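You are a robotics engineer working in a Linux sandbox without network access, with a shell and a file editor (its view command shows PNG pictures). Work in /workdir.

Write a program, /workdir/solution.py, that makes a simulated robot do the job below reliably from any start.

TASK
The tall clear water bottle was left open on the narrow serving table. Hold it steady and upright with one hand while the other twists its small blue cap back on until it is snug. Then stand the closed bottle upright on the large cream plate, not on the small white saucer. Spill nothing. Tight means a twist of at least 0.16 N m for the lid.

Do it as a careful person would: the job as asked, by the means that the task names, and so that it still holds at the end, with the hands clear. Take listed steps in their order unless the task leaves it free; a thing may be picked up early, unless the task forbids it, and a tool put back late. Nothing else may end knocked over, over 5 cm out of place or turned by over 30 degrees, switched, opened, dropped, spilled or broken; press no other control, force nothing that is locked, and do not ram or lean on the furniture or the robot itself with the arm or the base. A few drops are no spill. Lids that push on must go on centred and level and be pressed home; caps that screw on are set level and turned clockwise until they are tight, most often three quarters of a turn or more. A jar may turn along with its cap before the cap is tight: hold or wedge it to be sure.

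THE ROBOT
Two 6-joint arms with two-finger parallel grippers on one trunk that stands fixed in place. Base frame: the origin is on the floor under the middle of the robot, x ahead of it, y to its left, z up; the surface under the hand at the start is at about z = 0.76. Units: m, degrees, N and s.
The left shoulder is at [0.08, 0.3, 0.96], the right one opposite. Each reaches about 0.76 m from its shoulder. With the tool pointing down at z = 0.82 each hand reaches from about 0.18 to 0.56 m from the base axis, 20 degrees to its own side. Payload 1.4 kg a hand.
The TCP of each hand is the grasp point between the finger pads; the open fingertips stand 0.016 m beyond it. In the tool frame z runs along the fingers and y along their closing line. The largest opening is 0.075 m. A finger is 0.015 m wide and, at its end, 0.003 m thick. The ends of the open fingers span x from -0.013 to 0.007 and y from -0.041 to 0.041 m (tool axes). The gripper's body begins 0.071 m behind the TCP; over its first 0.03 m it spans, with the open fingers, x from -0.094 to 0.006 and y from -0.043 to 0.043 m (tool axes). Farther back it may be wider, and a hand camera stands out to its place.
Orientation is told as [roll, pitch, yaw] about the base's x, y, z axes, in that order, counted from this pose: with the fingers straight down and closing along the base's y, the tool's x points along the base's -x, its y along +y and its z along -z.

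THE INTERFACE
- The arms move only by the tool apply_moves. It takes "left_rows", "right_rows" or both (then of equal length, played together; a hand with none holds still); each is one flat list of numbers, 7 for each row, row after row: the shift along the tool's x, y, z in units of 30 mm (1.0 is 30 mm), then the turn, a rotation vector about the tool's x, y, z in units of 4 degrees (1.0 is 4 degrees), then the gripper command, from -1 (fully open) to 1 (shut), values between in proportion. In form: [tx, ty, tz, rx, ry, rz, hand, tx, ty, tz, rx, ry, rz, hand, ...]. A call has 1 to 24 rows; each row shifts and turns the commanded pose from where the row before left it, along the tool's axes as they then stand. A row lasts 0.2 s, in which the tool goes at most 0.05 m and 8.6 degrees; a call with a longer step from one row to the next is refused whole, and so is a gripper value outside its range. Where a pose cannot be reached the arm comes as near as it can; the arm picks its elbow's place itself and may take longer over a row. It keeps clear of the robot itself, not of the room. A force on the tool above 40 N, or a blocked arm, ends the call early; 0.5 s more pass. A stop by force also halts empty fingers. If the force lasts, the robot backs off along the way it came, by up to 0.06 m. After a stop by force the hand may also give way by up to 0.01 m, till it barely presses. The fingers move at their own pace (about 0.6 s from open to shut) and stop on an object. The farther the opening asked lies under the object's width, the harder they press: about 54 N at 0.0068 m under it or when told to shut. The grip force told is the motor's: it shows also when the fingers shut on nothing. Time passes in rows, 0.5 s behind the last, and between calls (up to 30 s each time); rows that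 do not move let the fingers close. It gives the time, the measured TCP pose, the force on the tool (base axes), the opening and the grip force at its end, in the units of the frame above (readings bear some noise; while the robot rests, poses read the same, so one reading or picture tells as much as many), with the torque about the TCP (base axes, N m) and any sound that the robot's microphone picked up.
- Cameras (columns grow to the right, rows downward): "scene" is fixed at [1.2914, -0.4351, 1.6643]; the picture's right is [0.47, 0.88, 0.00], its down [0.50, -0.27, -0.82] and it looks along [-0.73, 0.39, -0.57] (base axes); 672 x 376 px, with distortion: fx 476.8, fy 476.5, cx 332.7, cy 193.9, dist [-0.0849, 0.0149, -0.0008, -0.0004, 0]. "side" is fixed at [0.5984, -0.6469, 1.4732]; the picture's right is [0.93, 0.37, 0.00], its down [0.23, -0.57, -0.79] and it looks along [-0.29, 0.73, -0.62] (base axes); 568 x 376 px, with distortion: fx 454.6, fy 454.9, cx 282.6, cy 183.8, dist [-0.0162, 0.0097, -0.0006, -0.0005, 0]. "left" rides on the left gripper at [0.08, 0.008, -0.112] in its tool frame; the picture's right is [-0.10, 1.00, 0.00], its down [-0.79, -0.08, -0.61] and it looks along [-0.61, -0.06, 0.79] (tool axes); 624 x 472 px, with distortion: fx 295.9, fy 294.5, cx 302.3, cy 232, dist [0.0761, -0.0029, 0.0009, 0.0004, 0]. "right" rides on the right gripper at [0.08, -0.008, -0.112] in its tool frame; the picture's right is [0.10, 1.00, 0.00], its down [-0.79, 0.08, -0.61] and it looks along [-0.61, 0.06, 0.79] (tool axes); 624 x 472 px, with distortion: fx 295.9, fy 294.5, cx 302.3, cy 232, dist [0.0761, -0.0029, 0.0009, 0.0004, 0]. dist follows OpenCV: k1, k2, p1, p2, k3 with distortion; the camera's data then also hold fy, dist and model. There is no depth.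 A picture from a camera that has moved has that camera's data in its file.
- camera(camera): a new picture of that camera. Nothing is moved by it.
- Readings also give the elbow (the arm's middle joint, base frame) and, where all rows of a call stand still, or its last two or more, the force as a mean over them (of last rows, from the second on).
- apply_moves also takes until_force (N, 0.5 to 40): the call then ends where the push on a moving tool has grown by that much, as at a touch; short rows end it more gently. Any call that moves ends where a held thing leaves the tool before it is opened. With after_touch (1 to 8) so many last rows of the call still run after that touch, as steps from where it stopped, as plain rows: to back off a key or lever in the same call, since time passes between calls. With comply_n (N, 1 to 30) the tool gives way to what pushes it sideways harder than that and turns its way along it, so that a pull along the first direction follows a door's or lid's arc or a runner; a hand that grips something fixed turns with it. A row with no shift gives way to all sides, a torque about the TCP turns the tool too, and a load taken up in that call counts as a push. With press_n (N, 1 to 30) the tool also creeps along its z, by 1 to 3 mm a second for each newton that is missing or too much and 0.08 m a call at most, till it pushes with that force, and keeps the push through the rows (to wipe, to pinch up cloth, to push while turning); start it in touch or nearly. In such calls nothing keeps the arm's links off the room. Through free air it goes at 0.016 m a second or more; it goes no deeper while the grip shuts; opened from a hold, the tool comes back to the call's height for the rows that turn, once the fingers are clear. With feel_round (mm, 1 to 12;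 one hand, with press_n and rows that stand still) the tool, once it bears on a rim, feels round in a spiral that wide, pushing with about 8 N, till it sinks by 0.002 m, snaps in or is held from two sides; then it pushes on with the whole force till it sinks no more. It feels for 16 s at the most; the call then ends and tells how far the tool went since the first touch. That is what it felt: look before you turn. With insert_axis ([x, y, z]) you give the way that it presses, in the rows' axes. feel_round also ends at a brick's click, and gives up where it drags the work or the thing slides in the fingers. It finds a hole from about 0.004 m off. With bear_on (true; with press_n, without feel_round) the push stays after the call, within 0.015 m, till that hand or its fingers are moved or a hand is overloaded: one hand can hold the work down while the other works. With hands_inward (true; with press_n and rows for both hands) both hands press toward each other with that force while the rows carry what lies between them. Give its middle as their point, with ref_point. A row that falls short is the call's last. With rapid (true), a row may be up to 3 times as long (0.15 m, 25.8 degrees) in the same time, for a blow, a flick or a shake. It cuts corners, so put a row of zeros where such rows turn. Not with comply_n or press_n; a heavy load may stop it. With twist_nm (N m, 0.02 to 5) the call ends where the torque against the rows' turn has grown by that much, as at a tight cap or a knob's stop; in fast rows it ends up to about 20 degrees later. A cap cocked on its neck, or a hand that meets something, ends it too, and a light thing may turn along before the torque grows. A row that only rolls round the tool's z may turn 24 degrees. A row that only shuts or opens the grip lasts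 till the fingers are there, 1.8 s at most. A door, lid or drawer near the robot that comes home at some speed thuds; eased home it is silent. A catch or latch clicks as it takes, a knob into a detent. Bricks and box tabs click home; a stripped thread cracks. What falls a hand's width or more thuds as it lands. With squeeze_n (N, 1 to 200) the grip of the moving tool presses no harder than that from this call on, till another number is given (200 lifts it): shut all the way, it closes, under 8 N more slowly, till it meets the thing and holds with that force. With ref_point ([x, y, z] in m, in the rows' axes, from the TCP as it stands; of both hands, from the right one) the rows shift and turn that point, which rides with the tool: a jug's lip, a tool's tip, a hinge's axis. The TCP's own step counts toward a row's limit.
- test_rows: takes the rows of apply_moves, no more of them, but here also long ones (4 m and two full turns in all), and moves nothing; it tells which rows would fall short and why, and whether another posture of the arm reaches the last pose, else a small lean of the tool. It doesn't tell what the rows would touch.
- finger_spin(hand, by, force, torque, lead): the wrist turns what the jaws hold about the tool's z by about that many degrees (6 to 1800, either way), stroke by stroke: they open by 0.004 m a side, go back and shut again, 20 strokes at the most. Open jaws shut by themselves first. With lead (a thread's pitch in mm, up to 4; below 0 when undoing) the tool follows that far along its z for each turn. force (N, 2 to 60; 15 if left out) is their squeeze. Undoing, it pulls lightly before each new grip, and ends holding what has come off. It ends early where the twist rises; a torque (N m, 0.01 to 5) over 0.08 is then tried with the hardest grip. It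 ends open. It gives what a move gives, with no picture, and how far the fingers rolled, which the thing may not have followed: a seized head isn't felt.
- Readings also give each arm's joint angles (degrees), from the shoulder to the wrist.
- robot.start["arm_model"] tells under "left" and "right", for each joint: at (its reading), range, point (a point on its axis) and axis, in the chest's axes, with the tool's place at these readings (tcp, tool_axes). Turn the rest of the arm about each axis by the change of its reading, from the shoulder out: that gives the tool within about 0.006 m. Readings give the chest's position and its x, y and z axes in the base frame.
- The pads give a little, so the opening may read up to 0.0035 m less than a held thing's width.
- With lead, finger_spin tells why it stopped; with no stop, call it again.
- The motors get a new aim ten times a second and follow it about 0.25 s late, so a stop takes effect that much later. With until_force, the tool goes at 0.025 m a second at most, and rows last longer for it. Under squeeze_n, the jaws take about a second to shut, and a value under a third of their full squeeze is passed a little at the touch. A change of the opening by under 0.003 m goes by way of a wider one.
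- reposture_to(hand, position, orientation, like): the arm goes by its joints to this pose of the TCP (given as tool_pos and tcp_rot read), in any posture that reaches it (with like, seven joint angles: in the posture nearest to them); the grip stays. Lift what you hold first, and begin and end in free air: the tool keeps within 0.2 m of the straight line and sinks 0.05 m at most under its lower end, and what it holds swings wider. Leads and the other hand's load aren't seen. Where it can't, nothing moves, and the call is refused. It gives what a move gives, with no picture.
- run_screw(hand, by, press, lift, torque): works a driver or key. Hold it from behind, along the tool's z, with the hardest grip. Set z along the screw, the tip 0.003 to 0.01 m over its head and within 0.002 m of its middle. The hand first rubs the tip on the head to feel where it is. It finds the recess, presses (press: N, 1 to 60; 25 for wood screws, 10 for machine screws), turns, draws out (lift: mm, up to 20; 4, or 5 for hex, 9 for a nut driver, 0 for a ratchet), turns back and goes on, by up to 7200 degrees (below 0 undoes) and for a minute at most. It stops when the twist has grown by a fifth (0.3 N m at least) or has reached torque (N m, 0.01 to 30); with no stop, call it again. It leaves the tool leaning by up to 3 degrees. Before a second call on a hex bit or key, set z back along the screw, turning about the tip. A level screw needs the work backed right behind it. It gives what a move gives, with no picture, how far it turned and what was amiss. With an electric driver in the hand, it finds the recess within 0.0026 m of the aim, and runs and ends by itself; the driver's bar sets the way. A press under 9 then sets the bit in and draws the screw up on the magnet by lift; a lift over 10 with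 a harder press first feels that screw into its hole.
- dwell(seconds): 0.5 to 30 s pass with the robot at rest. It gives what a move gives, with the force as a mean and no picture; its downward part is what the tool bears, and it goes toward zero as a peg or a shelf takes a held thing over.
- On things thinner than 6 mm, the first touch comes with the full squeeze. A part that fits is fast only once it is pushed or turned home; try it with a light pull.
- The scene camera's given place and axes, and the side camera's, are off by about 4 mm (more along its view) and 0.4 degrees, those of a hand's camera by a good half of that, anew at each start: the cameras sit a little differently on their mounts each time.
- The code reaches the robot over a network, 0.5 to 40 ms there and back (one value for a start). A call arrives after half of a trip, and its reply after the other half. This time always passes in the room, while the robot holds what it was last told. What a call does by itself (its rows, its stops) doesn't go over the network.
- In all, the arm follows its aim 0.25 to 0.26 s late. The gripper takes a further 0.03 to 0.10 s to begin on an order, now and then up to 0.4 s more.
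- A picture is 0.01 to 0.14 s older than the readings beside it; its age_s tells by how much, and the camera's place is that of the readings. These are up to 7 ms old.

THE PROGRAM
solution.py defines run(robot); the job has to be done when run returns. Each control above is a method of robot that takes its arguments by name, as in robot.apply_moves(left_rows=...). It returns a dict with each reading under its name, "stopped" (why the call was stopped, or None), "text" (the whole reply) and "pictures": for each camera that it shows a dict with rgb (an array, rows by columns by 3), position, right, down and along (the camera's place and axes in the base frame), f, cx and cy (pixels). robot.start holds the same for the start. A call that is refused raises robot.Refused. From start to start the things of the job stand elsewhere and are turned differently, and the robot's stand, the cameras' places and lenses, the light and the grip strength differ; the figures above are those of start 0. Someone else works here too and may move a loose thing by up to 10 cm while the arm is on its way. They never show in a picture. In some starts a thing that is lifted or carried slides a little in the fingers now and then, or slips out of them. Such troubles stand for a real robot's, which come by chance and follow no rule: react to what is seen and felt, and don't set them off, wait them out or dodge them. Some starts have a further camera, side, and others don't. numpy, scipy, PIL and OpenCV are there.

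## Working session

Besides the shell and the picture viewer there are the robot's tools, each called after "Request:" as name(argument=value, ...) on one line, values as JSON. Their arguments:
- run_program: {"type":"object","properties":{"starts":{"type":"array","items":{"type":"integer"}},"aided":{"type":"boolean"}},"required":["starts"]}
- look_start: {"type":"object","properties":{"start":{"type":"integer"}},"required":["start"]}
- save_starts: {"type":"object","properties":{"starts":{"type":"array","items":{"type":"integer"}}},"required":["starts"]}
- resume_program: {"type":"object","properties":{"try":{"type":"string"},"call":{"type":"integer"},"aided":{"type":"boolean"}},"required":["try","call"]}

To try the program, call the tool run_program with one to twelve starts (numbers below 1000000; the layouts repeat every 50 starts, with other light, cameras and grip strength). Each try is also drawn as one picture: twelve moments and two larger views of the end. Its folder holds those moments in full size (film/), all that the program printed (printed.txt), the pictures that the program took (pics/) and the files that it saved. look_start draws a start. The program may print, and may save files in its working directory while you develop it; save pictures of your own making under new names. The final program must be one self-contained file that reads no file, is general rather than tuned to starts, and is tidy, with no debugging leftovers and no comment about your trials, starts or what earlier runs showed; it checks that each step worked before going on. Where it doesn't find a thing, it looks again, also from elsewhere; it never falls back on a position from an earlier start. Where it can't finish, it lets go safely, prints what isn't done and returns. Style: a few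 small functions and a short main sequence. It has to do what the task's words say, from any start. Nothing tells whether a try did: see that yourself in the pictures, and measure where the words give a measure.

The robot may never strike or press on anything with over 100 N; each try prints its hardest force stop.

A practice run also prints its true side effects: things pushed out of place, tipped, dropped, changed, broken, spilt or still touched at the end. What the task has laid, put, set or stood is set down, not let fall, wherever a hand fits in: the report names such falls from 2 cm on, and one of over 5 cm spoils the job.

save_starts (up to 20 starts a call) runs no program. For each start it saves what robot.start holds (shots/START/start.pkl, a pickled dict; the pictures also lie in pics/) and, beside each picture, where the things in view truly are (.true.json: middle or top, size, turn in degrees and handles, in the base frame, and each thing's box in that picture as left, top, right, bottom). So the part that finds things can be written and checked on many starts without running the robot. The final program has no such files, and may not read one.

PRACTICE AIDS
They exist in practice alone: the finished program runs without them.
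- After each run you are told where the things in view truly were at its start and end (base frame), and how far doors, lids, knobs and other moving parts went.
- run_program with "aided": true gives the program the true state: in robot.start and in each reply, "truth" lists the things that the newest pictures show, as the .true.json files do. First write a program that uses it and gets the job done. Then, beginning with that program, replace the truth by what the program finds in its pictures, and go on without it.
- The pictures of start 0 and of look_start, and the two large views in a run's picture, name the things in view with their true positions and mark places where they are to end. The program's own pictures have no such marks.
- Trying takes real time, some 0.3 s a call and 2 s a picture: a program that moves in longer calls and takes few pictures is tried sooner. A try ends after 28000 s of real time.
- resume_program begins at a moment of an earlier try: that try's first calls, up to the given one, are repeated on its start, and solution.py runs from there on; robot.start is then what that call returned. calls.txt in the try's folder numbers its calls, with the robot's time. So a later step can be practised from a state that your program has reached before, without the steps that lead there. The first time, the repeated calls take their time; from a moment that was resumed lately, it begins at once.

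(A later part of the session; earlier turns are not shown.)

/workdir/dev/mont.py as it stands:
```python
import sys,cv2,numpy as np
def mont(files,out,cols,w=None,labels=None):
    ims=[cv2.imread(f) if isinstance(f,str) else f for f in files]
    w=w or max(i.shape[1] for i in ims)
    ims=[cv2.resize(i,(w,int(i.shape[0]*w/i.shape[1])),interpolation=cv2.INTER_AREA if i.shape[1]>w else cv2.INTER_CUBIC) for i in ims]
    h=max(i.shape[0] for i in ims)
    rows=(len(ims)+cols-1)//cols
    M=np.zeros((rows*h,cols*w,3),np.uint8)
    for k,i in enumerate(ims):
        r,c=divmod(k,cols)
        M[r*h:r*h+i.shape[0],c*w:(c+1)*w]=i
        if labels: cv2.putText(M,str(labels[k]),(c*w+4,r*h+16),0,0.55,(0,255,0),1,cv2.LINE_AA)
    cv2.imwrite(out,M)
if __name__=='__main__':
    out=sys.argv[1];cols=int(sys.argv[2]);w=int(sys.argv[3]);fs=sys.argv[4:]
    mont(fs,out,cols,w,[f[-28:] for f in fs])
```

View /workdir/dev/o.png

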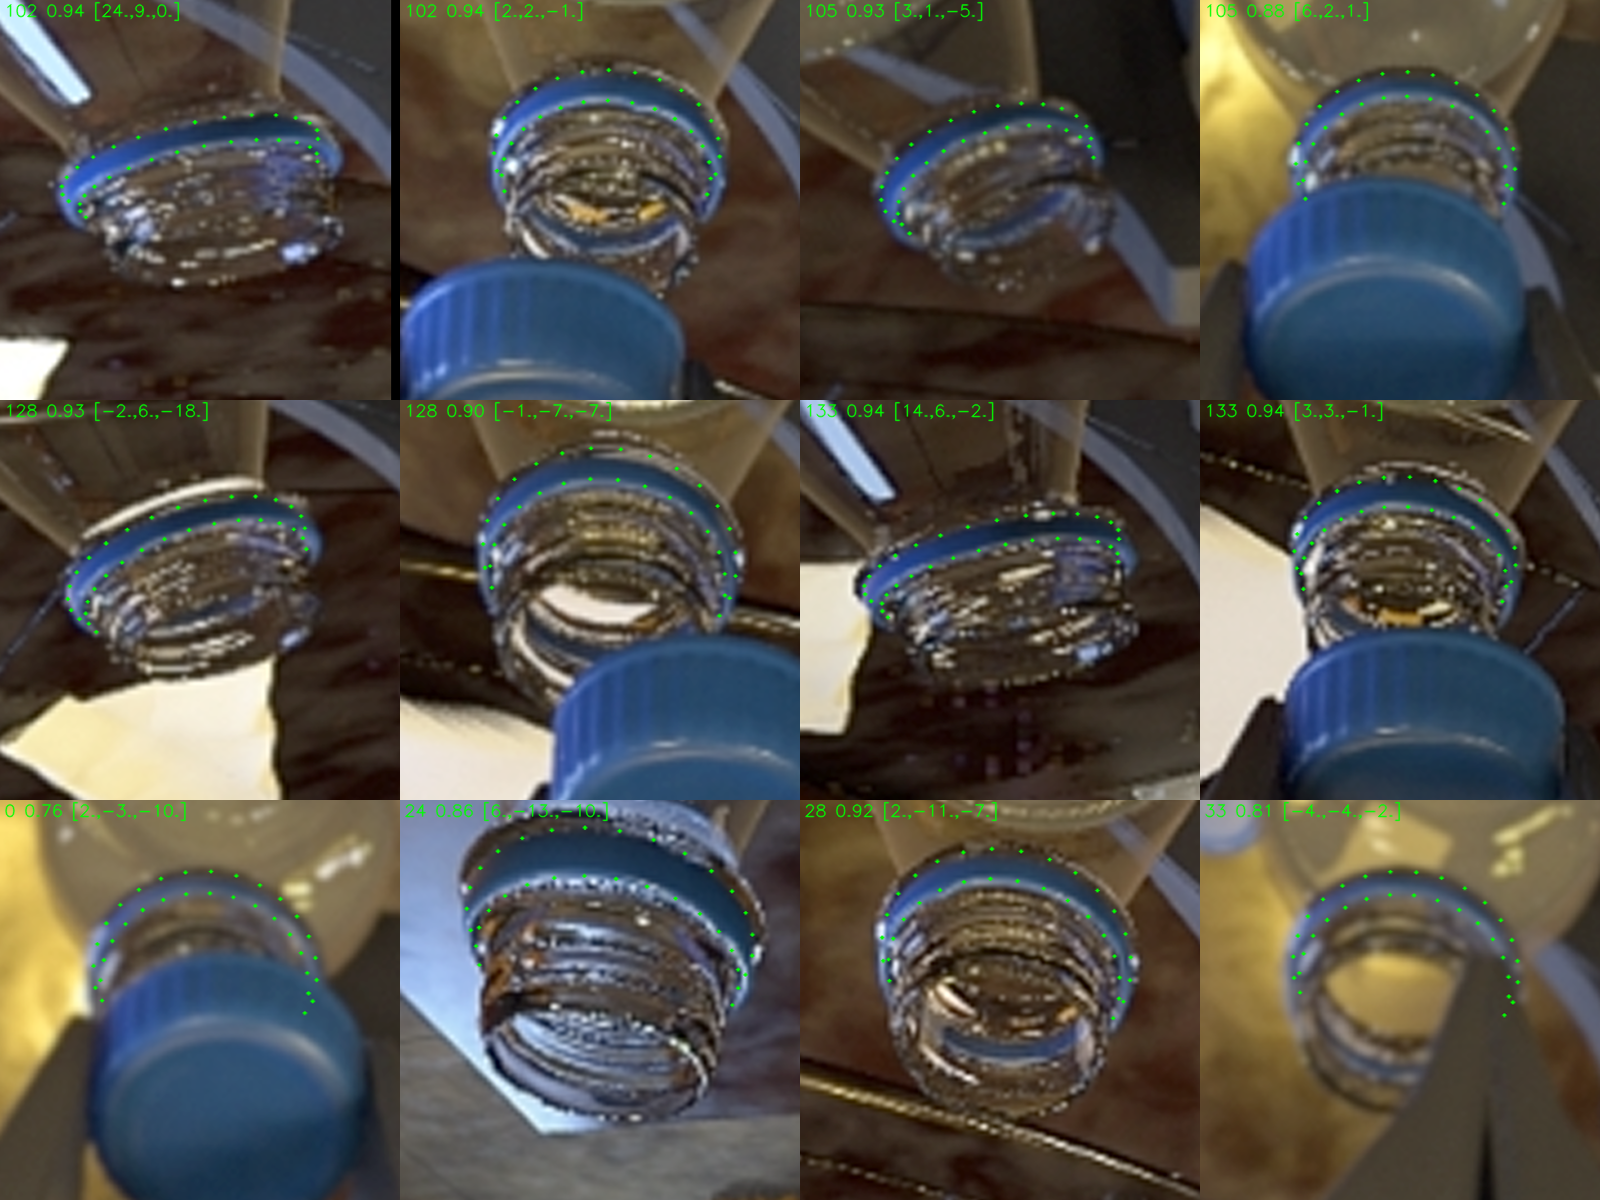

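```bash
cd /workdir/dev; ls -la; cat build.sh; cat p0_head.py p1_arm.py
```

```text
total 24152
drwxr-xr-x 2 agent agent    4096 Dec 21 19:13 .
drwxr-xr-x 8 agent agent    4096 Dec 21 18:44 ..
-rw-r--r-- 1 agent agent 1660104 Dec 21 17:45 b.png
-rw-r--r-- 1 agent agent    2530 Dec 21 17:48 base0.py
-rwxr-xr-x 1 agent agent     170 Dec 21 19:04 build.sh
-rw-r--r-- 1 agent agent     480 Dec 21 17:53 crop.py
-rw-r--r-- 1 agent agent    2356 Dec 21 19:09 dbg.py
-rw-r--r-- 1 agent agent    1021 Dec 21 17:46 e1.py
-rw-r--r-- 1 agent agent    1514 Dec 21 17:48 e2.py
-rw-r--r-- 1 agent agent    1054 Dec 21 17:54 e3.py
-rw-r--r-- 1 agent agent    4712 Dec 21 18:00 e4.py
-rw-r--r-- 1 agent agent     484 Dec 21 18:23 e5.py
-rw-r--r-- 1 agent agent    1015 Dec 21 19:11 e6.py
-rw-r--r-- 1 agent agent    1401 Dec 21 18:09 f1.py
-rw-r--r-- 1 agent agent    1485 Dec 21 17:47 geo.py
-rw-r--r-- 1 agent agent     673 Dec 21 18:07 grid.py
-rw-r--r-- 1 agent agent    1557 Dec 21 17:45 kin.py
-rw-r--r-- 1 agent agent    1624 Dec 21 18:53 lib.py
-rw-r--r-- 1 agent agent    6035 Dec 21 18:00 m1.py
-rw-r--r-- 1 agent agent     794 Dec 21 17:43 mont.py
-rw-r--r-- 1 agent agent 2280568 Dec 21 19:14 o.png
-rw-r--r-- 1 agent agent 3366548 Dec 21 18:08 o2.png
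-rw-r--r-- 1 agent agent    1142 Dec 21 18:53 p0_head.py
-rw-r--r-- 1 agent agent    5779 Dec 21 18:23 p1_arm.py
-rw-r--r-- 1 agent agent    9460 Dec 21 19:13 p2_see.py
-rw-r--r-- 1 agent agent   11261 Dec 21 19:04 p3_job.py
-rw-r--r-- 1 agent agent    1329 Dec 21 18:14 rect.py
-rw-r--r-- 1 agent agent 4104719 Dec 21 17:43 sc0.png
-rw-r--r-- 1 agent agent 4135753 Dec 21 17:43 sc1.png
-rw-r--r-- 1 agent agent 4072480 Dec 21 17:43 sc2.png
-rw-r--r-- 1 agent agent 4693490 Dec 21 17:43 sd0.png
-rw-r--r-- 1 agent agent     468 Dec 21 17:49 show.py
-rw-r--r-- 1 agent agent  223776 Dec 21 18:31 sight.pkl
-rw-r--r-- 1 agent agent     986 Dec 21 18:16 t1.py
-rw-r--r-- 1 agent agent     632 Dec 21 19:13 t10.py
-rw-r--r-- 1 agent agent    3209 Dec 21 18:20 t2.py
-rw-r--r-- 1 agent agent    1204 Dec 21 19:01 t3.py
-rw-r--r-- 1 agent agent    1288 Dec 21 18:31 t4.py
-rw-r--r-- 1 agent agent     500 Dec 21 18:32 t5.py
-rw-r--r-- 1 agent agent     422 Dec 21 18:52 t6.py
-rw-r--r-- 1 agent agent    1187 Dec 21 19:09 t7.py
-rw-r--r-- 1 agent agent    1075 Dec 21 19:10 t8.py
-rw-r--r-- 1 agent agent     888 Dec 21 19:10 t9.py
-rw-r--r-- 1 agent agent    4749 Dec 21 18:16 v1.py
#!/bin/sh
cd /workdir/dev; cat p0_head.py p1_arm.py p2_see.py p3_job.py $1 dbg.py > ../solution.py; python -c "import ast;ast.parse(open('/workdir/solution.py').read())"
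"""Screw the cap onto the open water bottle, then stand the bottle on the large plate."""
from functools import lru_cache

import cv2
import numpy as np
from scipy.optimize import least_squares
from scipy.spatial.transform import Rotation

UP = np.array([0.0, 0.0, 1.0])
TOOL_DOWN = np.diag([-1.0, 1.0, -1.0])
TABLE = 0.76
JOINT_STIFFNESS = np.array([80, 80, 80, 10, 10, 10])


class Trouble(Exception):
    """A step that did not work."""


# ---------------------------------------------------------------- geometry

def unit(v):
    return v / (np.linalg.norm(v, axis=-1, keepdims=True) + 1e-12)


def turn(degrees):
    return Rotation.from_rotvec(np.radians(degrees)).as_matrix()


def angles(matrix):
    return np.degrees(Rotation.from_matrix(matrix).as_rotvec())


def facing(yaw, pitch):
    """Tool axes with the fingers heading along yaw and pointing pitch degrees below level."""
    return turn(yaw * UP) @ turn([0, pitch - 90, 0]) @ TOOL_DOWN


def heading(yaw):
    return turn(yaw * UP)[:, 0]


def at_height(p, z):
    return np.array([p[0], p[1], z])


def apart(a, b):
    return float(np.hypot(a[0] - b[0], a[1] - b[1]))


# ---------------------------------------------------------------- moving

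class Arm:
    """One arm: keeps track of its commanded pose and commands only what its joints can reach."""

    def __init__(self, robot, name):
        self.robot, self.name, self.grip, self.load = robot, name, -1.0, 0.0
        model, chest = robot.start["arm_model"][name], np.array(robot.start["chest position"])
        joints = [i for i, axis in enumerate(model["axis"]) if any(axis)]
        self.zero, limits, points, axes = (np.array(model[key], float)[joints] for key in ("at", "range", "point", "axis"))
        self.limits = np.array([limits[:, 0] + [3, 3, 20, 3, 3, 3], limits[:, 1] - 3])
        self.points, self.axes = points + chest, unit(axes)
        self.tcp_zero = model["tcp"] + chest
        self.rot_zero = Rotation.from_matrix(np.transpose(model["tool_axes"])).as_matrix()
        self.base = at_height(self.points[0], 0)
        self.read(robot.start)
        self.aim, self.aim_rot = self.goal, self.goal_rot = self.pos, self.rot

    def read(self, reply):
        self.pos = np.array(reply[self.name + "_tool_pos"])
        self.rot = Rotation.from_euler("xyz", reply[self.name + "_tcp_rot"], degrees=True).as_matrix() @ TOOL_DOWN
        self.gap = reply[self.name + "_finger_gap"]
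        self.force, self.moment = np.array(reply[self.name + "_wrist_force"]), np.array(reply[self.name + "_moment"])

    def bearing(self, p):
        return float(np.degrees(np.arctan2(p[1] - self.base[1], p[0] - self.base[0])))

    def polar(self, radius, yaw, z):
        return self.base + radius * heading(yaw) + z * UP

    def chain(self, joints):
        """Tool position, tool axes and Jacobian at these joint angles."""
        rot, shift, points, axes = np.eye(3), np.zeros(3), [], []
        for point, axis, step in zip(self.points, self.axes, turn(self.axes * (joints - self.zero)[:, None])):
            points.append(rot @ point + shift)
            axes.append(rot @ axis)
            rot, shift = rot @ step, shift + rot @ (point - step @ point)
        tcp = rot @ self.tcp_zero + shift
        return tcp, rot @ self.rot_zero, np.c_[np.cross(axes, tcp - np.array(points)), axes].T

    def posture(self, pos, rot):
        """The joint angles that come nearest to a pose, and by how much (m) they miss it."""
        weights = np.array([1, 1, 1, 0.3, 0.3, 0.3])

        def miss(joints):
            reached, reached_rot, _ = self.chain(joints)
            return weights * np.r_[reached - pos, np.radians(angles(reached_rot @ rot.T))]

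        swing = self.zero[0] + self.axes[0, 2] * (self.bearing(pos) - self.bearing(self.tcp_zero))
        fit = least_squares(miss, np.clip([swing, 35, 105, 0, 90, 0], *self.limits), bounds=self.limits, max_nfev=30,
                            jac=lambda joints: np.radians(weights[:, None] * self.chain(joints)[2]), gtol=1e-10)
        return fit.x, np.linalg.norm(fit.fun)

    def reaches(self, pos, rot, spare=4):
        joints, miss = self.posture(pos, rot)
        return miss < 0.001 and np.abs(self.limits - joints).min() > spare

    def play(self, poses, **options):
        """Command a list of poses, one a row. False if the robot stopped early."""
        for first in range(0, len(poses), 24):
            rows = []
            for pos, rot in poses[first:first + 24]:
                pos, rot, _ = self.chain(self.posture(pos, rot)[0])
                rows += [*(self.aim_rot.T @ (pos - self.aim) / 0.03), *(angles(self.aim_rot.T @ rot) / 4), self.grip]
                self.aim, self.aim_rot = pos, rot
            reply = self.robot.apply_moves(**{self.name + "_rows": [float(v) for v in rows]}, **options)
            self.read(reply)
            if reply["stopped"] or "out of reach" in reply["text"]:
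                self.aim, self.aim_rot = self.pos, self.rot
                return False
        return True

    def glide(self, pos, rot, speed=0.15, **options):
        """Ease the commanded pose to a new one, swinging round the arm's base."""
        begin, end = (np.array([apart(p, self.base), self.bearing(p), p[2]]) for p in (self.aim, pos))
        swing = end[1] - begin[1]
        twist = angles(self.aim_rot.T @ turn(-swing * UP) @ rot)
        length = np.linalg.norm((end - begin) * [1, np.radians(max(begin[0], end[0])), 1])
        count = int(1 + 1.5 * max(length / speed / 0.2, (np.linalg.norm(twist) + abs(swing)) / 8))
        t = np.arange(1, count + 1) / count
        return self.play([(self.polar(*(begin + s * (end - begin))), turn(s * swing * UP) @ self.aim_rot @ turn(s * twist))
                          for s in t * t * (3 - 2 * t)], **options)

    def move(self, pos, rot=None, **options):
        """Go to a pose, aiming high by as much as the load will bend the joints."""
        self.goal, self.goal_rot = pos, self.goal_rot if rot is None else rot
        jacobian = self.chain(self.posture(pos, self.goal_rot)[0])[2]
        sag = jacobian @ (jacobian[2] * self.load / JOINT_STIFFNESS)
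        return self.glide(pos + sag[:3], turn(np.degrees(sag[3:])) @ self.goal_rot, **options)

    def reach(self, pos, rot=None, **options):
        """Go to a pose in free air and work off what friction has left of the way."""
        self.move(pos, rot, **options)
        for _ in range(3):
            shift, twist = pos - self.pos, angles(self.goal_rot @ self.rot.T)
            if np.linalg.norm(shift) < 0.0012 and np.linalg.norm(twist) < 0.7:
                break
            self.glide(self.aim + 0.8 * shift, turn(0.7 * twist) @ self.aim_rot)

    def fingers(self, grip, **options):
        self.grip = grip
        self.play([(self.aim, self.aim_rot)], **options)

    def look(self):
        return View(self.robot.camera(camera=self.name)["pictures"][self.name])
```

```bash
cd /workdir/dev; cat p2_see.py
```

```text
# ---------------------------------------------------------------- seeing
# A pose is (x, y, z, lean_x, lean_y): the foot of a round thing and the slant of its axis.
# Pixels and picture directions are complex numbers, column + 1j * row.

class View:
    """A picture, with the means to score how well the outlines of round things lie on its edges."""

    def __init__(self, picture, doubt=0.025):
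        self.lens, self.doubt = picture, doubt
        self.origin = np.array(picture["position"], float)
        self.axes = np.array([picture[key] for key in ("right", "down", "along")], float)
        colour = np.log(picture["rgb"].astype(np.float32) + 15)
        self.layers = {"light": colour.mean(2), "blue": colour[..., 2] - colour[..., 0]}

    def table_poses(self):
        """Upright poses on the table within the arms' range, about three pixels apart."""
        lens = self.lens
        rows, columns = np.mgrid[0:lens["rgb"].shape[0]:3, 0:lens["rgb"].shape[1]:3].reshape(2, -1)
        rays = np.c_[(columns - lens["cx"]) / lens["f"], (rows - lens["cy"]) / lens["fy"], np.ones(len(rows))] @ self.axes
        rays = rays[rays[:, 2] < -0.1]
        feet = self.origin + rays * (TABLE - self.origin[2]) / rays[:, 2:]
        feet = feet[(feet[:, 0] > -0.1) & (np.hypot(feet[:, 0], abs(feet[:, 1]) - 0.3) < 0.85)][:30000]
        return np.c_[feet, np.zeros((len(feet), 2))]

    def lathe(self, poses, radius, height, angle):
        """Pixels of points on round things; angle 0 faces the camera and rising angles run anticlockwise."""
        foot, axis = poses[:, :3] - self.origin, axis_of(poses)
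        side = unit(np.cross(foot, axis))
        frame = np.float32(np.stack([foot, axis, np.cross(side, axis), side]) @ self.axes.T).transpose(0, 2, 1)[..., None]
        radius, height, angle = np.float32(radius), np.float32(height), np.float32(np.radians(angle))
        x, y, depth = frame[0] + height * frame[1] + radius * np.cos(angle) * frame[2] + radius * np.sin(angle) * frame[3]
        x, y, lens = x / np.maximum(depth, 1e-3), y / np.maximum(depth, 1e-3), self.lens
        square = np.minimum(x * x + y * y, 2)
        bend = 1 + square * (float(lens["dist"][0]) + square * float(lens["dist"][1]))
        return x * bend * float(lens["f"]) + float(lens["cx"]) + 1j * (y * bend * float(lens["fy"]) + float(lens["cy"]))

    def flanks(self, poses, low, high, count=6):
        """Pixels of the two silhouette lines of a cone, given by (radius, height) at its ends."""
        radius, height = np.linspace(low, high, count).T
        away = self.origin - poses[:, None, :3]
        taper = (high[0] - low[0]) / (high[1] - low[1])
        cosine = (radius + taper * (away[..., 2] - height)) / np.hypot(away[..., 0], away[..., 1])
        angle = np.degrees(np.arccos(np.clip(cosine, -0.9, 0.9)))
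        return self.lathe(poses, radius, height, angle), self.lathe(poses, radius, height, -angle)[:, ::-1]

    def mean(self, pixels, layer):
        return sample(self.layers[layer], pixels).mean(1)

    @lru_cache(16)
    def edges(self, layer, blur, power, faint):
        image = cv2.GaussianBlur(self.layers[layer], (0, 0), 0.8)
        slope = (cv2.Sobel(image, -1, 1, 0) + 1j * cv2.Sobel(image, -1, 0, 1)) / 8
        field = (slope / np.hypot(abs(slope), faint)) ** power
        return cv2.GaussianBlur(np.dstack([field.real, field.imag]), (0, 0), blur)

    def match(self, curves, layer, blur, signed=True, faint=0.04):
        """-1..1 for each curve: how far the layer has an edge along it (if signed: rising to its left)."""
        power, step = 1 if signed else 2, np.diff(curves)
        field = sample(self.edges(layer, blur, power, faint), curves[:, 1:] - step / 2)
        normal = (-1j * step / (abs(step) + 1e-9)) ** power
        return (field[..., 0] * normal.real + field[..., 1] * normal.imag).mean(1)


def sample(image, pixels):
    return cv2.remap(image, np.float32(pixels.real), np.float32(pixels.imag), cv2.INTER_LINEAR)


def axis_of(pose):
    return unit(np.concatenate([pose[..., 3:5], np.ones_like(pose[..., :1])], -1))


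NEAR_ARC = np.linspace(-65, 65, 8)
BODY = [((0.0304, 0.01), (0.0304, 0.058)), ((0.0315, 0.062), (0.0315, 0.13)), ((0.029, 0.14), (0.014, 0.18))]


def bottle_outline(view, poses, blur):
    return np.mean([view.match(line, "light", blur, signed=False) for cone in BODY for line in view.flanks(poses, *cone)], 0)


def bottle_from_afar(view, poses, blur):
    """The bottle's outline, with a pale label that has a blue lower border."""
    low, high = (view.lathe(poses, 0.0315, height, NEAR_ARC) for height in (0.0625, 0.1085))
    sides = sum(view.match(line, "light", blur) for line in view.flanks(poses, (0.0315, 0.07), (0.0315, 0.108), 4))
    label = sides - view.match(high, "light", blur) + view.match(view.lathe(poses, 0.0315, 0.059, NEAR_ARC), "blue", blur)
    below, pale, above = (view.mean(view.lathe(poses, radius, height, NEAR_ARC[2:6]), "light")
                          for radius, height in ((0.03, 0.035), (0.0315, 0.092), (0.022, 0.16)))
    return (0.6 * bottle_outline(view, poses, blur) + 0.1 * label) * np.clip(0.7 + 2 * (pale - np.minimum(below, above)), 0.7, 1)


def bottle_close(view, poses, blur):
    """The bottle's outline, with both edges of the blue borders of its label."""
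    foot, band, line = (view.lathe(poses, 0.0315, height, NEAR_ARC) for height in (0.061, 0.064, 0.1075))
    label = view.match(foot, "blue", blur) + sum(
        sign * (view.match(arc, "light", blur) - view.match(arc, "blue", blur)) for sign, arc in ((1, band), (-1, line)))
    return 0.55 * bottle_outline(view, poses, blur) + 0.09 * label


def cap_lying(view, poses, blur):
    """A blue disc: the near half of its lower rim and the far half of its upper one."""
    angle = np.r_[np.linspace(-90, 90, 9), np.linspace(90, 270, 9), -90]
    outline = view.lathe(poses, CAP_RADIUS, np.r_[[0] * 9, [CAP_HEIGHT] * 9, 0], angle)
    inside = view.mean(view.lathe(poses, 0.008, 0.008, np.arange(0, 360, 60)), "blue")
    return view.match(outline, "blue", blur, faint=0.08) * np.clip(0.7 + inside, 0, 1)


def plate_lying(view, poses, blur):
    """A pale disc of the large plate's size."""
    return view.match(view.lathe(poses, 0.099, 0.02, np.linspace(0, 360, 33)), "light", blur, faint=0.08)


CAP_RADIUS, CAP_HEIGHT = 0.016, 0.013
CLUTTER = {bottle_from_afar: 0.48, cap_lying: 0.66, plate_lying: 0.6}


def fit(view, thing, guess, sideways, along, up=0.0, lean=0.0, count=2000):
    """The best pose of a thing within the given distances (m) and lean (degrees) of a guess, and its score."""
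    ahead = unit((guess[:3] - view.origin) * [1, 1, 0])
    across, lean = np.cross(UP, ahead), np.radians(lean)
    spread = np.zeros((5, 5))
    spread[:3, :3], spread[3:, 3:] = [sideways * across, along * ahead, up * UP], lean * np.eye(2)
    random = np.random.default_rng(0)
    poses = guess + random.uniform(-1, 1, (4 * count, 5)) @ spread
    for stage, blur in enumerate((3, 2, 2, 1, 1, 1, 0.5, 0.5, 0.5)):
        scores = thing(view, poses, blur)
        best = poses[np.argsort(-scores)[:max(count // 40 >> stage, 4)]]
        shape = np.r_[0.12 * 0.6 ** stage * spread, (best - best.mean(0)) / np.sqrt(4 * len(best))]
        poses = np.r_[best, random.permutation(np.resize(best, (count, 5))) + random.normal(size=(count, len(shape))) @ shape]
    return best[0], float(scores.max())


@lru_cache(48)
def sightings(view, thing, most=3):
    """The likeliest places of a thing on the table in one view, as (foot, score)."""
    poses, found = view.table_poses(), []
    scores = thing(view, poses, 2) if len(poses) else []
    while len(poses) and len(found) < most:
        peak = poses[np.argmax(scores)]
        size = np.linalg.norm(peak[:3] - view.origin)
        pose, score = fit(view, thing, peak, 0.01 * size, 0.03 * size, 0.4 * view.doubt, 100 * view.doubt, count=200)
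        found.append((pose[:3], score))
        others = np.linalg.norm(poses - peak, axis=1) > 0.05
        poses, scores = poses[others], scores[others]
    return found


def locate(views, thing, near=None):
    """The place on the table that the views agree on best for a thing, or None."""
    floor = CLUTTER[thing]
    seen = [(foot, (score - floor) ** 2, view) for view in views for foot, score in sightings(view, thing)
            if score > floor and (near is None or apart(foot, near) < 0.17)]
    groups = [[max(close, key=lambda sight: sight[1]) for view in views
               if (close := [sight for sight in seen if sight[2] is view and apart(sight[0], foot) < 0.06])]
              for foot, _, _ in seen]
    best = max(groups, key=lambda group: sum(vote for _, vote, _ in group), default=[])
    if sum(vote for _, vote, _ in best) < 0.03:
        return None
    weights = [vote / view.doubt ** 2 for _, vote, view in best]
    return at_height(np.average([foot for foot, _, _ in best], 0, weights), TABLE)


def fixed_views(robot):
    return [View(robot.camera(camera=name)["pictures"][name], doubt=0.012)
            for name in ("scene", "side") if name in robot.start["pictures"]]


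def neck_open(view, poses, blur):
    """The blue ring round the bottle's neck; the pose is that of the neck's mouth."""
    arc = np.linspace(-100, 100, 17)
    low, high = (view.lathe(poses, radius, height, arc) for radius, height in RING)
    return (view.match(low, "blue", blur) - view.match(high, "blue", blur)) / 2


RING = ((0.0158, -0.018), (0.0145, -0.014))
```

```bash
cd /workdir/dev; cat p3_job.py dbg.py lib.py
```

```text
# ---------------------------------------------------------------- finding

STATIONS = [("right", 45, 62), ("right", 10, 70), ("right", -25, 72), ("left", -45, 60), ("left", 0, 72),
            ("left", 45, 84), ("left", 90, 84), ("left", 20, 62), ("left", -25, 84),
            ("right", -45, 62), ("right", -10, 60), ("right", 25, 84)]


def park(arm, yaw=0, pitch=70):
    """Raise the hand above everything and draw it in."""
    if arm.aim[2] < 1.0:
        arm.move(at_height(arm.aim, 1.03), facing(arm.bearing(arm.aim), min(65, pitch_of(arm.aim_rot) + 25)))
    arm.move(arm.polar(0.25, yaw, 1.08), facing(yaw, pitch), speed=0.25)


def pitch_of(rot):
    return float(np.degrees(np.arcsin(np.clip(-rot[2, 2], -1, 1))))


def survey(arms, things):
    """Look over the table with the given arms, from one station after another, until the things are found."""
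    views = fixed_views(arms[0].robot)
    stations = [(arm, yaw, pitch) for name, yaw, pitch in STATIONS for arm in arms if arm.name == name]
    for count, (arm, yaw, pitch) in enumerate(stations, 1):
        park(arm, yaw, pitch)
        views.append(arm.look())
        if count >= 2 * len(arms) + 1:
            places = [locate(views, thing) for thing in things]
            if all(place is not None for place in places):
                for arm in arms:
                    park(arm, -20 if arm.name == "right" else 0)
                return places
    raise Trouble("not everything was found on the table")


# ---------------------------------------------------------------- the bottle

GRIP_HEIGHT, GRIP_PITCH, STAND_OFF, BOTTLE_WEIGHT = 0.093, 17, 0.11, 5.5


def side_yaw(arm, foot, back):
    """The heading for holding a bottle at this place with room to come from so far back, or None."""
    grip = at_height(foot, TABLE + GRIP_HEIGHT)
    for offset in (0, 15, -15, 30, -30, 45, -45, 60, -60):
        yaw = arm.bearing(foot) + offset
        way, rot = heading(yaw), facing(yaw, GRIP_PITCH)
        if apart(grip - (back + 0.12) * way, arm.base) > 0.19 and all(
                arm.reaches(p, rot) for p in (grip + 0.05 * UP + 0.015 * way, grip - back * way, grip - back * way + 0.04 * UP)):
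            return yaw
    return None


def side_grip(pose, yaw, back):
    """The tool pose that is square to the bottle and so far short of holding it."""
    tilt = Rotation.align_vectors(axis_of(pose), UP)[0].as_matrix()
    return pose[:3] + tilt @ (GRIP_HEIGHT * UP - back * heading(yaw)), tilt @ facing(yaw, GRIP_PITCH)


def take_bottle(arm, foot):
    """Close in on the bottle from the side, steering by the hand's camera, and grip it. False if it is not there."""
    yaw = side_yaw(arm, foot, STAND_OFF)
    pose, away = np.r_[foot, 0, 0], -STAND_OFF * heading(yaw)
    arm.fingers(-1)
    arm.move(at_height(foot + 1.3 * away, 1.02), facing(yaw, 55))
    seen = locate([arm.look()] + fixed_views(arm.robot), bottle_from_afar, near=foot)
    note('hover',seen,truth('b')) #D
    if seen is not None and apart(seen, foot) > 0.045:
        return False
    arm.reach(at_height(foot + 1.15 * away, TABLE + GRIP_HEIGHT + 0.035), facing(yaw, GRIP_PITCH + 5))
    pose, score = fit(arm.look(), bottle_close, pose, 0.05, 0.05, 0.045, 7, count=5000)
    note('first',score,pose[:3],np.degrees(pose[3:]).round(1)) #D
    for back in (0.085, 0.055, 0.055, 0.055):
        if score < 0.5:
            break
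        arm.reach(*side_grip(pose, yaw, back), speed=0.08)
        before = pose
        pose, score = fit(arm.look(), bottle_close, pose, 0.015, 0.02, 0.015, 4)
        note('close',score,pose[:3],np.degrees(pose[3:]).round(1)) #D
        if back < 0.06 and score >= 0.5 and abs((pose - before)[:3] @ heading(yaw + 90)) < 0.002:
            for back in (0.03, 0.0):
                arm.reach(*side_grip(pose, yaw, back), speed=0.05)
            note('before',SPY.tr()) #D
            arm.fingers(1, squeeze_n=40)
            arm.yaw, arm.floor = yaw, arm.goal[2] - TABLE
            note('grip',arm.gap,arm.pos,SPY.tr()) #D
            if holds_bottle(arm):
                return True
            break
    let_go(arm, yaw)
    return False


def holds_bottle(arm):
    return 0.054 < arm.gap < 0.068


def let_go(arm, yaw):
    """Open the hand and draw it back from the bottle."""
    arm.fingers(-1)
    arm.move(arm.goal - 0.075 * heading(yaw) + 0.005 * UP, speed=0.06)


def carry(arm, spot, lift=0.03):
    """Lift the held bottle a little and bring it over a spot."""
    yaw = side_yaw(arm, spot, 0.06)
    if not arm.load:
        arm.load = BOTTLE_WEIGHT
        arm.move(arm.goal, speed=0.05)
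    arm.move(at_height(arm.goal, TABLE + arm.floor + lift), speed=0.05)
    note('lifted',arm.pos-arm.goal,SPY.tr()) #D
    arm.move(at_height(spot, arm.goal[2]), turn((yaw - arm.yaw) * UP) @ arm.goal_rot, speed=0.08)
    note('carried',arm.pos-arm.goal,SPY.tr()) #D
    arm.yaw = yaw
    if not holds_bottle(arm):
        raise Trouble("the bottle slipped out of the hand")


def set_down(arm, level=TABLE):
    """Lower the held bottle until the surface bears it."""
    arm.move(at_height(arm.goal, level + arm.floor - 0.003), speed=0.03)
    arm.load = 0.0
    arm.move(arm.goal, speed=0.03)
    note('down',arm.goal,arm.pos-arm.goal,angles(arm.rot@arm.goal_rot.T).round(1),SPY.tr()) #D


def table_spots(bottle, cap, plate, reach_round_plate):
    """Places that must be on the table, since they lie between things that stand on it."""
    shares = np.linspace(0, 1, 16)
    ends = [plate + reach_round_plate * heading(yaw) for yaw in range(0, 360, 45)]
    spots = [(1 - a) * (bottle + b * (cap - bottle)) + a * end for a in shares for b in shares[:12:2] for end in ends]
    return [spot for spot in np.unique(np.round(spots, 2), axis=0) if apart(spot, plate) > 0.16]


def best_spot(spots, cost, allowed):
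    spot = next((spot for spot in sorted(spots, key=cost) if allowed(spot)), None)
    if spot is None:
        raise Trouble("no free place for the bottle is within reach")
    return spot


def easy_for(arm, spot):
    return 0.37 < apart(spot, arm.base) < 0.66


def hold_bottle(left, right):
    """Get the bottle into the left hand; the right hand first passes it along if it stands out of reach."""
    for _ in range(5):
        bottle, cap, plate = survey([right, left], [bottle_from_afar, cap_lying, plate_lying])
        note('survey',bottle-truth('b'),cap-truth('c'),plate-truth('p')) #D
        if side_yaw(left, bottle, STAND_OFF) is None:
            spot = best_spot(table_spots(bottle, cap, plate, 0), lambda spot: apart(spot, bottle),
                             lambda spot: easy_for(left, spot - 0.02 * heading(left.bearing(spot)) * [-1, -1, 0])
                             and apart(spot, cap) > 0.09 and side_yaw(right, spot, 0.06) is not None)
            if side_yaw(right, bottle, STAND_OFF) is None:
                raise Trouble("neither hand reaches the bottle")
            if not take_bottle(right, bottle):
                park(right)
                continue
            spot = spot + at_height(right.goal - bottle, 0)
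            carry(right, spot)
            set_down(right)
            let_go(right, right.yaw)
            note('passed',SPY.tr()) #D
            park(right, -20)
            bottle = spot
        if side_yaw(left, bottle, STAND_OFF) is not None and take_bottle(left, bottle):
            return bottle, cap, plate
        park(left)
    raise Trouble("the bottle could not be gripped")


# ---------------------------------------------------------------- the cap

PINCH, FINGERTIP = np.array([-0.002, 0, 0.010]), np.array([0.007, 0, 0.016])
NECK_TOP = TABLE + 0.213


def steepest(arm, points, turns=(0,)):
    """The steepest pitch at which the hand reaches all these points, or None."""
    return next((pitch for pitch in range(90, 41, -4) if all(
        arm.reaches(point, facing(arm.bearing(point) + yaw, pitch), 2) for point in points for yaw in turns)), None)


def pinch(foot, rot, clearance):
    """Where the tool is when its pads are beside a cap and its tips so far above the cap's lower rim."""
    return at_height(foot - rot @ PINCH, foot[2] + clearance - (rot @ FINGERTIP)[2])


def take_cap(arm, foot, most_pitch):
    """Come down on the cap, steering by the hand's camera, and pinch it. False if it is not there."""
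    pitch = min(most_pitch, steepest(arm, [foot + 0.015 * UP + 0.015 * heading(arm.bearing(foot)), foot + 0.08 * UP]) or 42)
    rot = facing(arm.bearing(foot), pitch)
    arm.fingers(-1)
    arm.move(pinch(foot, rot, 0.12) - 0.04 * heading(arm.bearing(foot)), facing(arm.bearing(foot), max(pitch, 55)))
    seen = locate([arm.look()], cap_lying, near=foot)
    note('cap hover',pitch,seen,truth('c')) #D
    if seen is None or apart(seen, foot) > 0.06:
        return False
    pose = np.r_[seen, 0, 0]
    for clearance, window in ((0.06, 0.035), (0.025, 0.012), (0.016, 0.006)):
        arm.reach(pinch(pose[:3], rot, clearance), rot, speed=0.1)
        pose, score = fit(arm.look(), cap_lying, pose, window, window, window)
        note('cap',score,pose[:3]) #D
        if score < 0.7:
            return False
    arm.reach(pinch(pose[:3], rot, 0.004), speed=0.04)
    arm.glide(arm.aim - 0.006 * UP, arm.aim_rot, speed=0.02)
    note('cap low',arm.pos-pinch(pose[:3], rot, 0),SPY.tr()) #D
    arm.fingers(1, squeeze_n=20)
    arm.look();note('cap grip',arm.gap,SPY.tr()) #D
    arm.move(arm.goal + 0.04 * UP, speed=0.06)
    arm.floor = pose[2] - TABLE
    return holds_cap(arm)


def holds_cap(arm):
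    return 0.026 < arm.gap < 0.036


def run(robot):
    left, right = Arm(robot, "left"), Arm(robot, "right")
    for arm in (right, left):
        park(arm)
    bottle, cap, plate = hold_bottle(left, right)
    spots = [spot for spot in table_spots(bottle, cap, plate, 0.06) if easy_for(left, spot)]
    work = min(spots, key=lambda spot: max(apart(spot, right.base), 0.34) + 0.1 * apart(spot, left.base))
    work = right.polar(np.clip(apart(work, right.base), 0.34, 0.47), right.bearing(work), TABLE)

    def room(spot):
        return (spot - right.base) @ heading(right.bearing(cap) + 90)
    aside = work if room(work) > 0.14 else bottle if room(bottle) > 0.14 else max(spots, key=lambda spot: min(room(spot), 0.15) - 0.1 * apart(spot, work))
    note('plan',work,aside) #D
    if aside is not bottle:
        carry(left, aside)
        set_down(left)
    pitch = steepest(right, [work + 0.26 * UP + 0.02 * heading(right.bearing(work))])
    if not take_cap(right, cap, pitch):
        raise Trouble("cap")
    pitch = pitch_of(right.goal_rot)
    yaw = min(right.bearing(cap), right.bearing(work) - 30)
    right.move(right.polar(0.31, right.bearing(cap), 1.02), facing(right.bearing(cap), pitch))
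    right.move(right.polar(0.31, yaw, 1.02), facing(yaw, pitch))
    if aside is not work:
        carry(left, work)
        set_down(left)
    yaw = right.bearing(work) - 25
    right.move(right.polar(apart(work, right.base) - 0.08, yaw, 1.02), facing(yaw, pitch))
    right.look();note('wait',left.pos,SPY.tr()) #D
    rot = facing(right.bearing(work), pitch)
    neck = at_height(left.pos, NECK_TOP + right.floor)
    right.reach(pinch(neck, rot, 0.03), rot)
    right.look();note('over',right.pos-right.goal,SPY.tr()) #D
    fixed_views(robot) #D


# ======== development wrapper (not part of the final program)
import pickle, sys, traceback
def fmt(v,n=3): return np.array2string(np.asarray(v,float),precision=n,suppress_small=True,floatmode='fixed',separator=',',max_line_width=200).replace(' ','')
SPY=None
class Spy:
    def __init__(s,robot):
        s.robot=robot; s.start=robot.start; s.Refused=robot.Refused; s.log=[]; s.T={}; s.last=robot.start; s.n=0; s.calls=[]
        s.take(robot.start)
    def take(s,r):
        for t in r.get('truth') or []: s.T[t['name']]=t
    def who(s):
        f=sys._getframe(2);n=[]
        while f and len(n)<8:
            n.append(f.f_code.co_name);f=f.f_back
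        return [x for x in n if x not in('look','play','glide','move','reach','fingers','call','<listcomp>','<genexpr>','<lambda>','fixed_views')][0]
    def __getattr__(s,name):
        def call(*a,**k):
            r=getattr(s.robot,name)(*a,**k); s.take(r); s.n+=1; who=s.who()
            if name=='camera':
                r2=dict(r);r2['reply']={x:y for x,y in s.last.items() if x not in('pictures','arm_model')};r2['T']=dict(s.T);r2['n']=s.n
                s.log.append((who,k['camera'],r2))
            else:
                s.last=r; s.calls.append((s.n,who,name,k,{x:y for x,y in r.items() if x not in('pictures','text')}))
                t=[l for l in r['text'].split('\n') if not l.startswith(('left','right','chest','time','stops so','stopped in'))]
                if t or r['stopped']: print('  TEXT',s.n,who,r['time'],r['stopped'],t)
            return r
        return call
    def tr(s):
        return ' '.join(f"{k}{fmt(s.T[n]['centre'])}t{s.T[n].get('tilt')}"+(f"y{s.T[n].get('yaw')}" if k=='C' else '') for k,n in(('B','water bottle'),('C','lid')) if n in s.T)
def note(*a):
    print(f"[{SPY.n} p{len(SPY.log)-1} {SPY.last['time']:.0f}s]",*[fmt(x) if isinstance(x,np.ndarray) else (round(float(x),3) if isinstance(x,(float,np.floating)) else x) for x in a])
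def truth(name): return np.array(SPY.T[{'b':'water bottle','c':'lid','p':'side plate'}[name]]['centre'])
real_run=run
def run(robot):
    global SPY
    SPY=Spy(robot)
    try: real_run(SPY)
    except Exception: traceback.print_exc(file=sys.stdout)
    finally:
        pickle.dump(SPY.log,open('log.pkl','wb')); pickle.dump((SPY.calls,{k:v for k,v in robot.start.items() if k!='pictures'}),open('calls.pkl','wb'))
import os
os.environ['OMP_NUM_THREADS']=os.environ['OPENBLAS_NUM_THREADS']='1'
import sys,pickle,glob,time; sys.path.insert(0,'/workdir/dev')
for f in ('p0_head','p1_arm','p2_see'): exec(compile(open(f'/workdir/dev/{f}.py').read(),f,'exec'))
from mont import mont
import geo
def fmt(v,n=3): return np.array2string(np.asarray(v,float),precision=n,suppress_small=True,floatmode='fixed',separator=',',max_line_width=200).replace(' ','')
class Rec(View):
    def match(s,c,*a,**k):
        s.curves.append(c); return View.match(s,c,*a,**k)
def curves(view,thing,pose):
    r=Rec(view.lens); r.curves=[]; thing(r,pose[None],1); return r.curves
def draw(view,items,box=None,S=2,gamma=.65,rad=1.5):
    im=cv2.resize(view.lens['rgb'][:,:,::-1].copy(),None,fx=S,fy=S,interpolation=cv2.INTER_CUBIC)
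    im=(255*(im/255)**gamma).astype(np.uint8)
    for cs,col in items:
      for c in cs:
        for z in c.ravel():
            if abs(z)<5000: cv2.circle(im,(int(((z.real+.5)*S-.5)*16),int(((z.imag+.5)*S-.5)*16)),int(rad*16),col,-1,cv2.LINE_AA,4)
    if box is not None:
        P=300*S;im=cv2.copyMakeBorder(im,P,P,P,P,0);b=[int(np.clip(x,-290,900))*S+P for x in box];im=im[b[1]:b[3],b[0]:b[2]]
    return im
def around(view,p,w,h=None):
    z=view.lathe(np.r_[p[:3],0,0][None],0,0,[0])[0,0];h=h or w;return (z.real-w,z.imag-h,z.real+w,z.imag+h)
def log(run): return pickle.load(open(glob.glob(f'/workdir/runs/{run}')[0]+'/log.pkl','rb'))
def runs(pat): return sorted((r.split('/')[-1] for r in glob.glob(f'/workdir/runs/{pat}')),key=lambda r:(r[:3],int(r.split('start')[1])))
NAME={'b':'water bottle','c':'lid','p':'side plate'}
```

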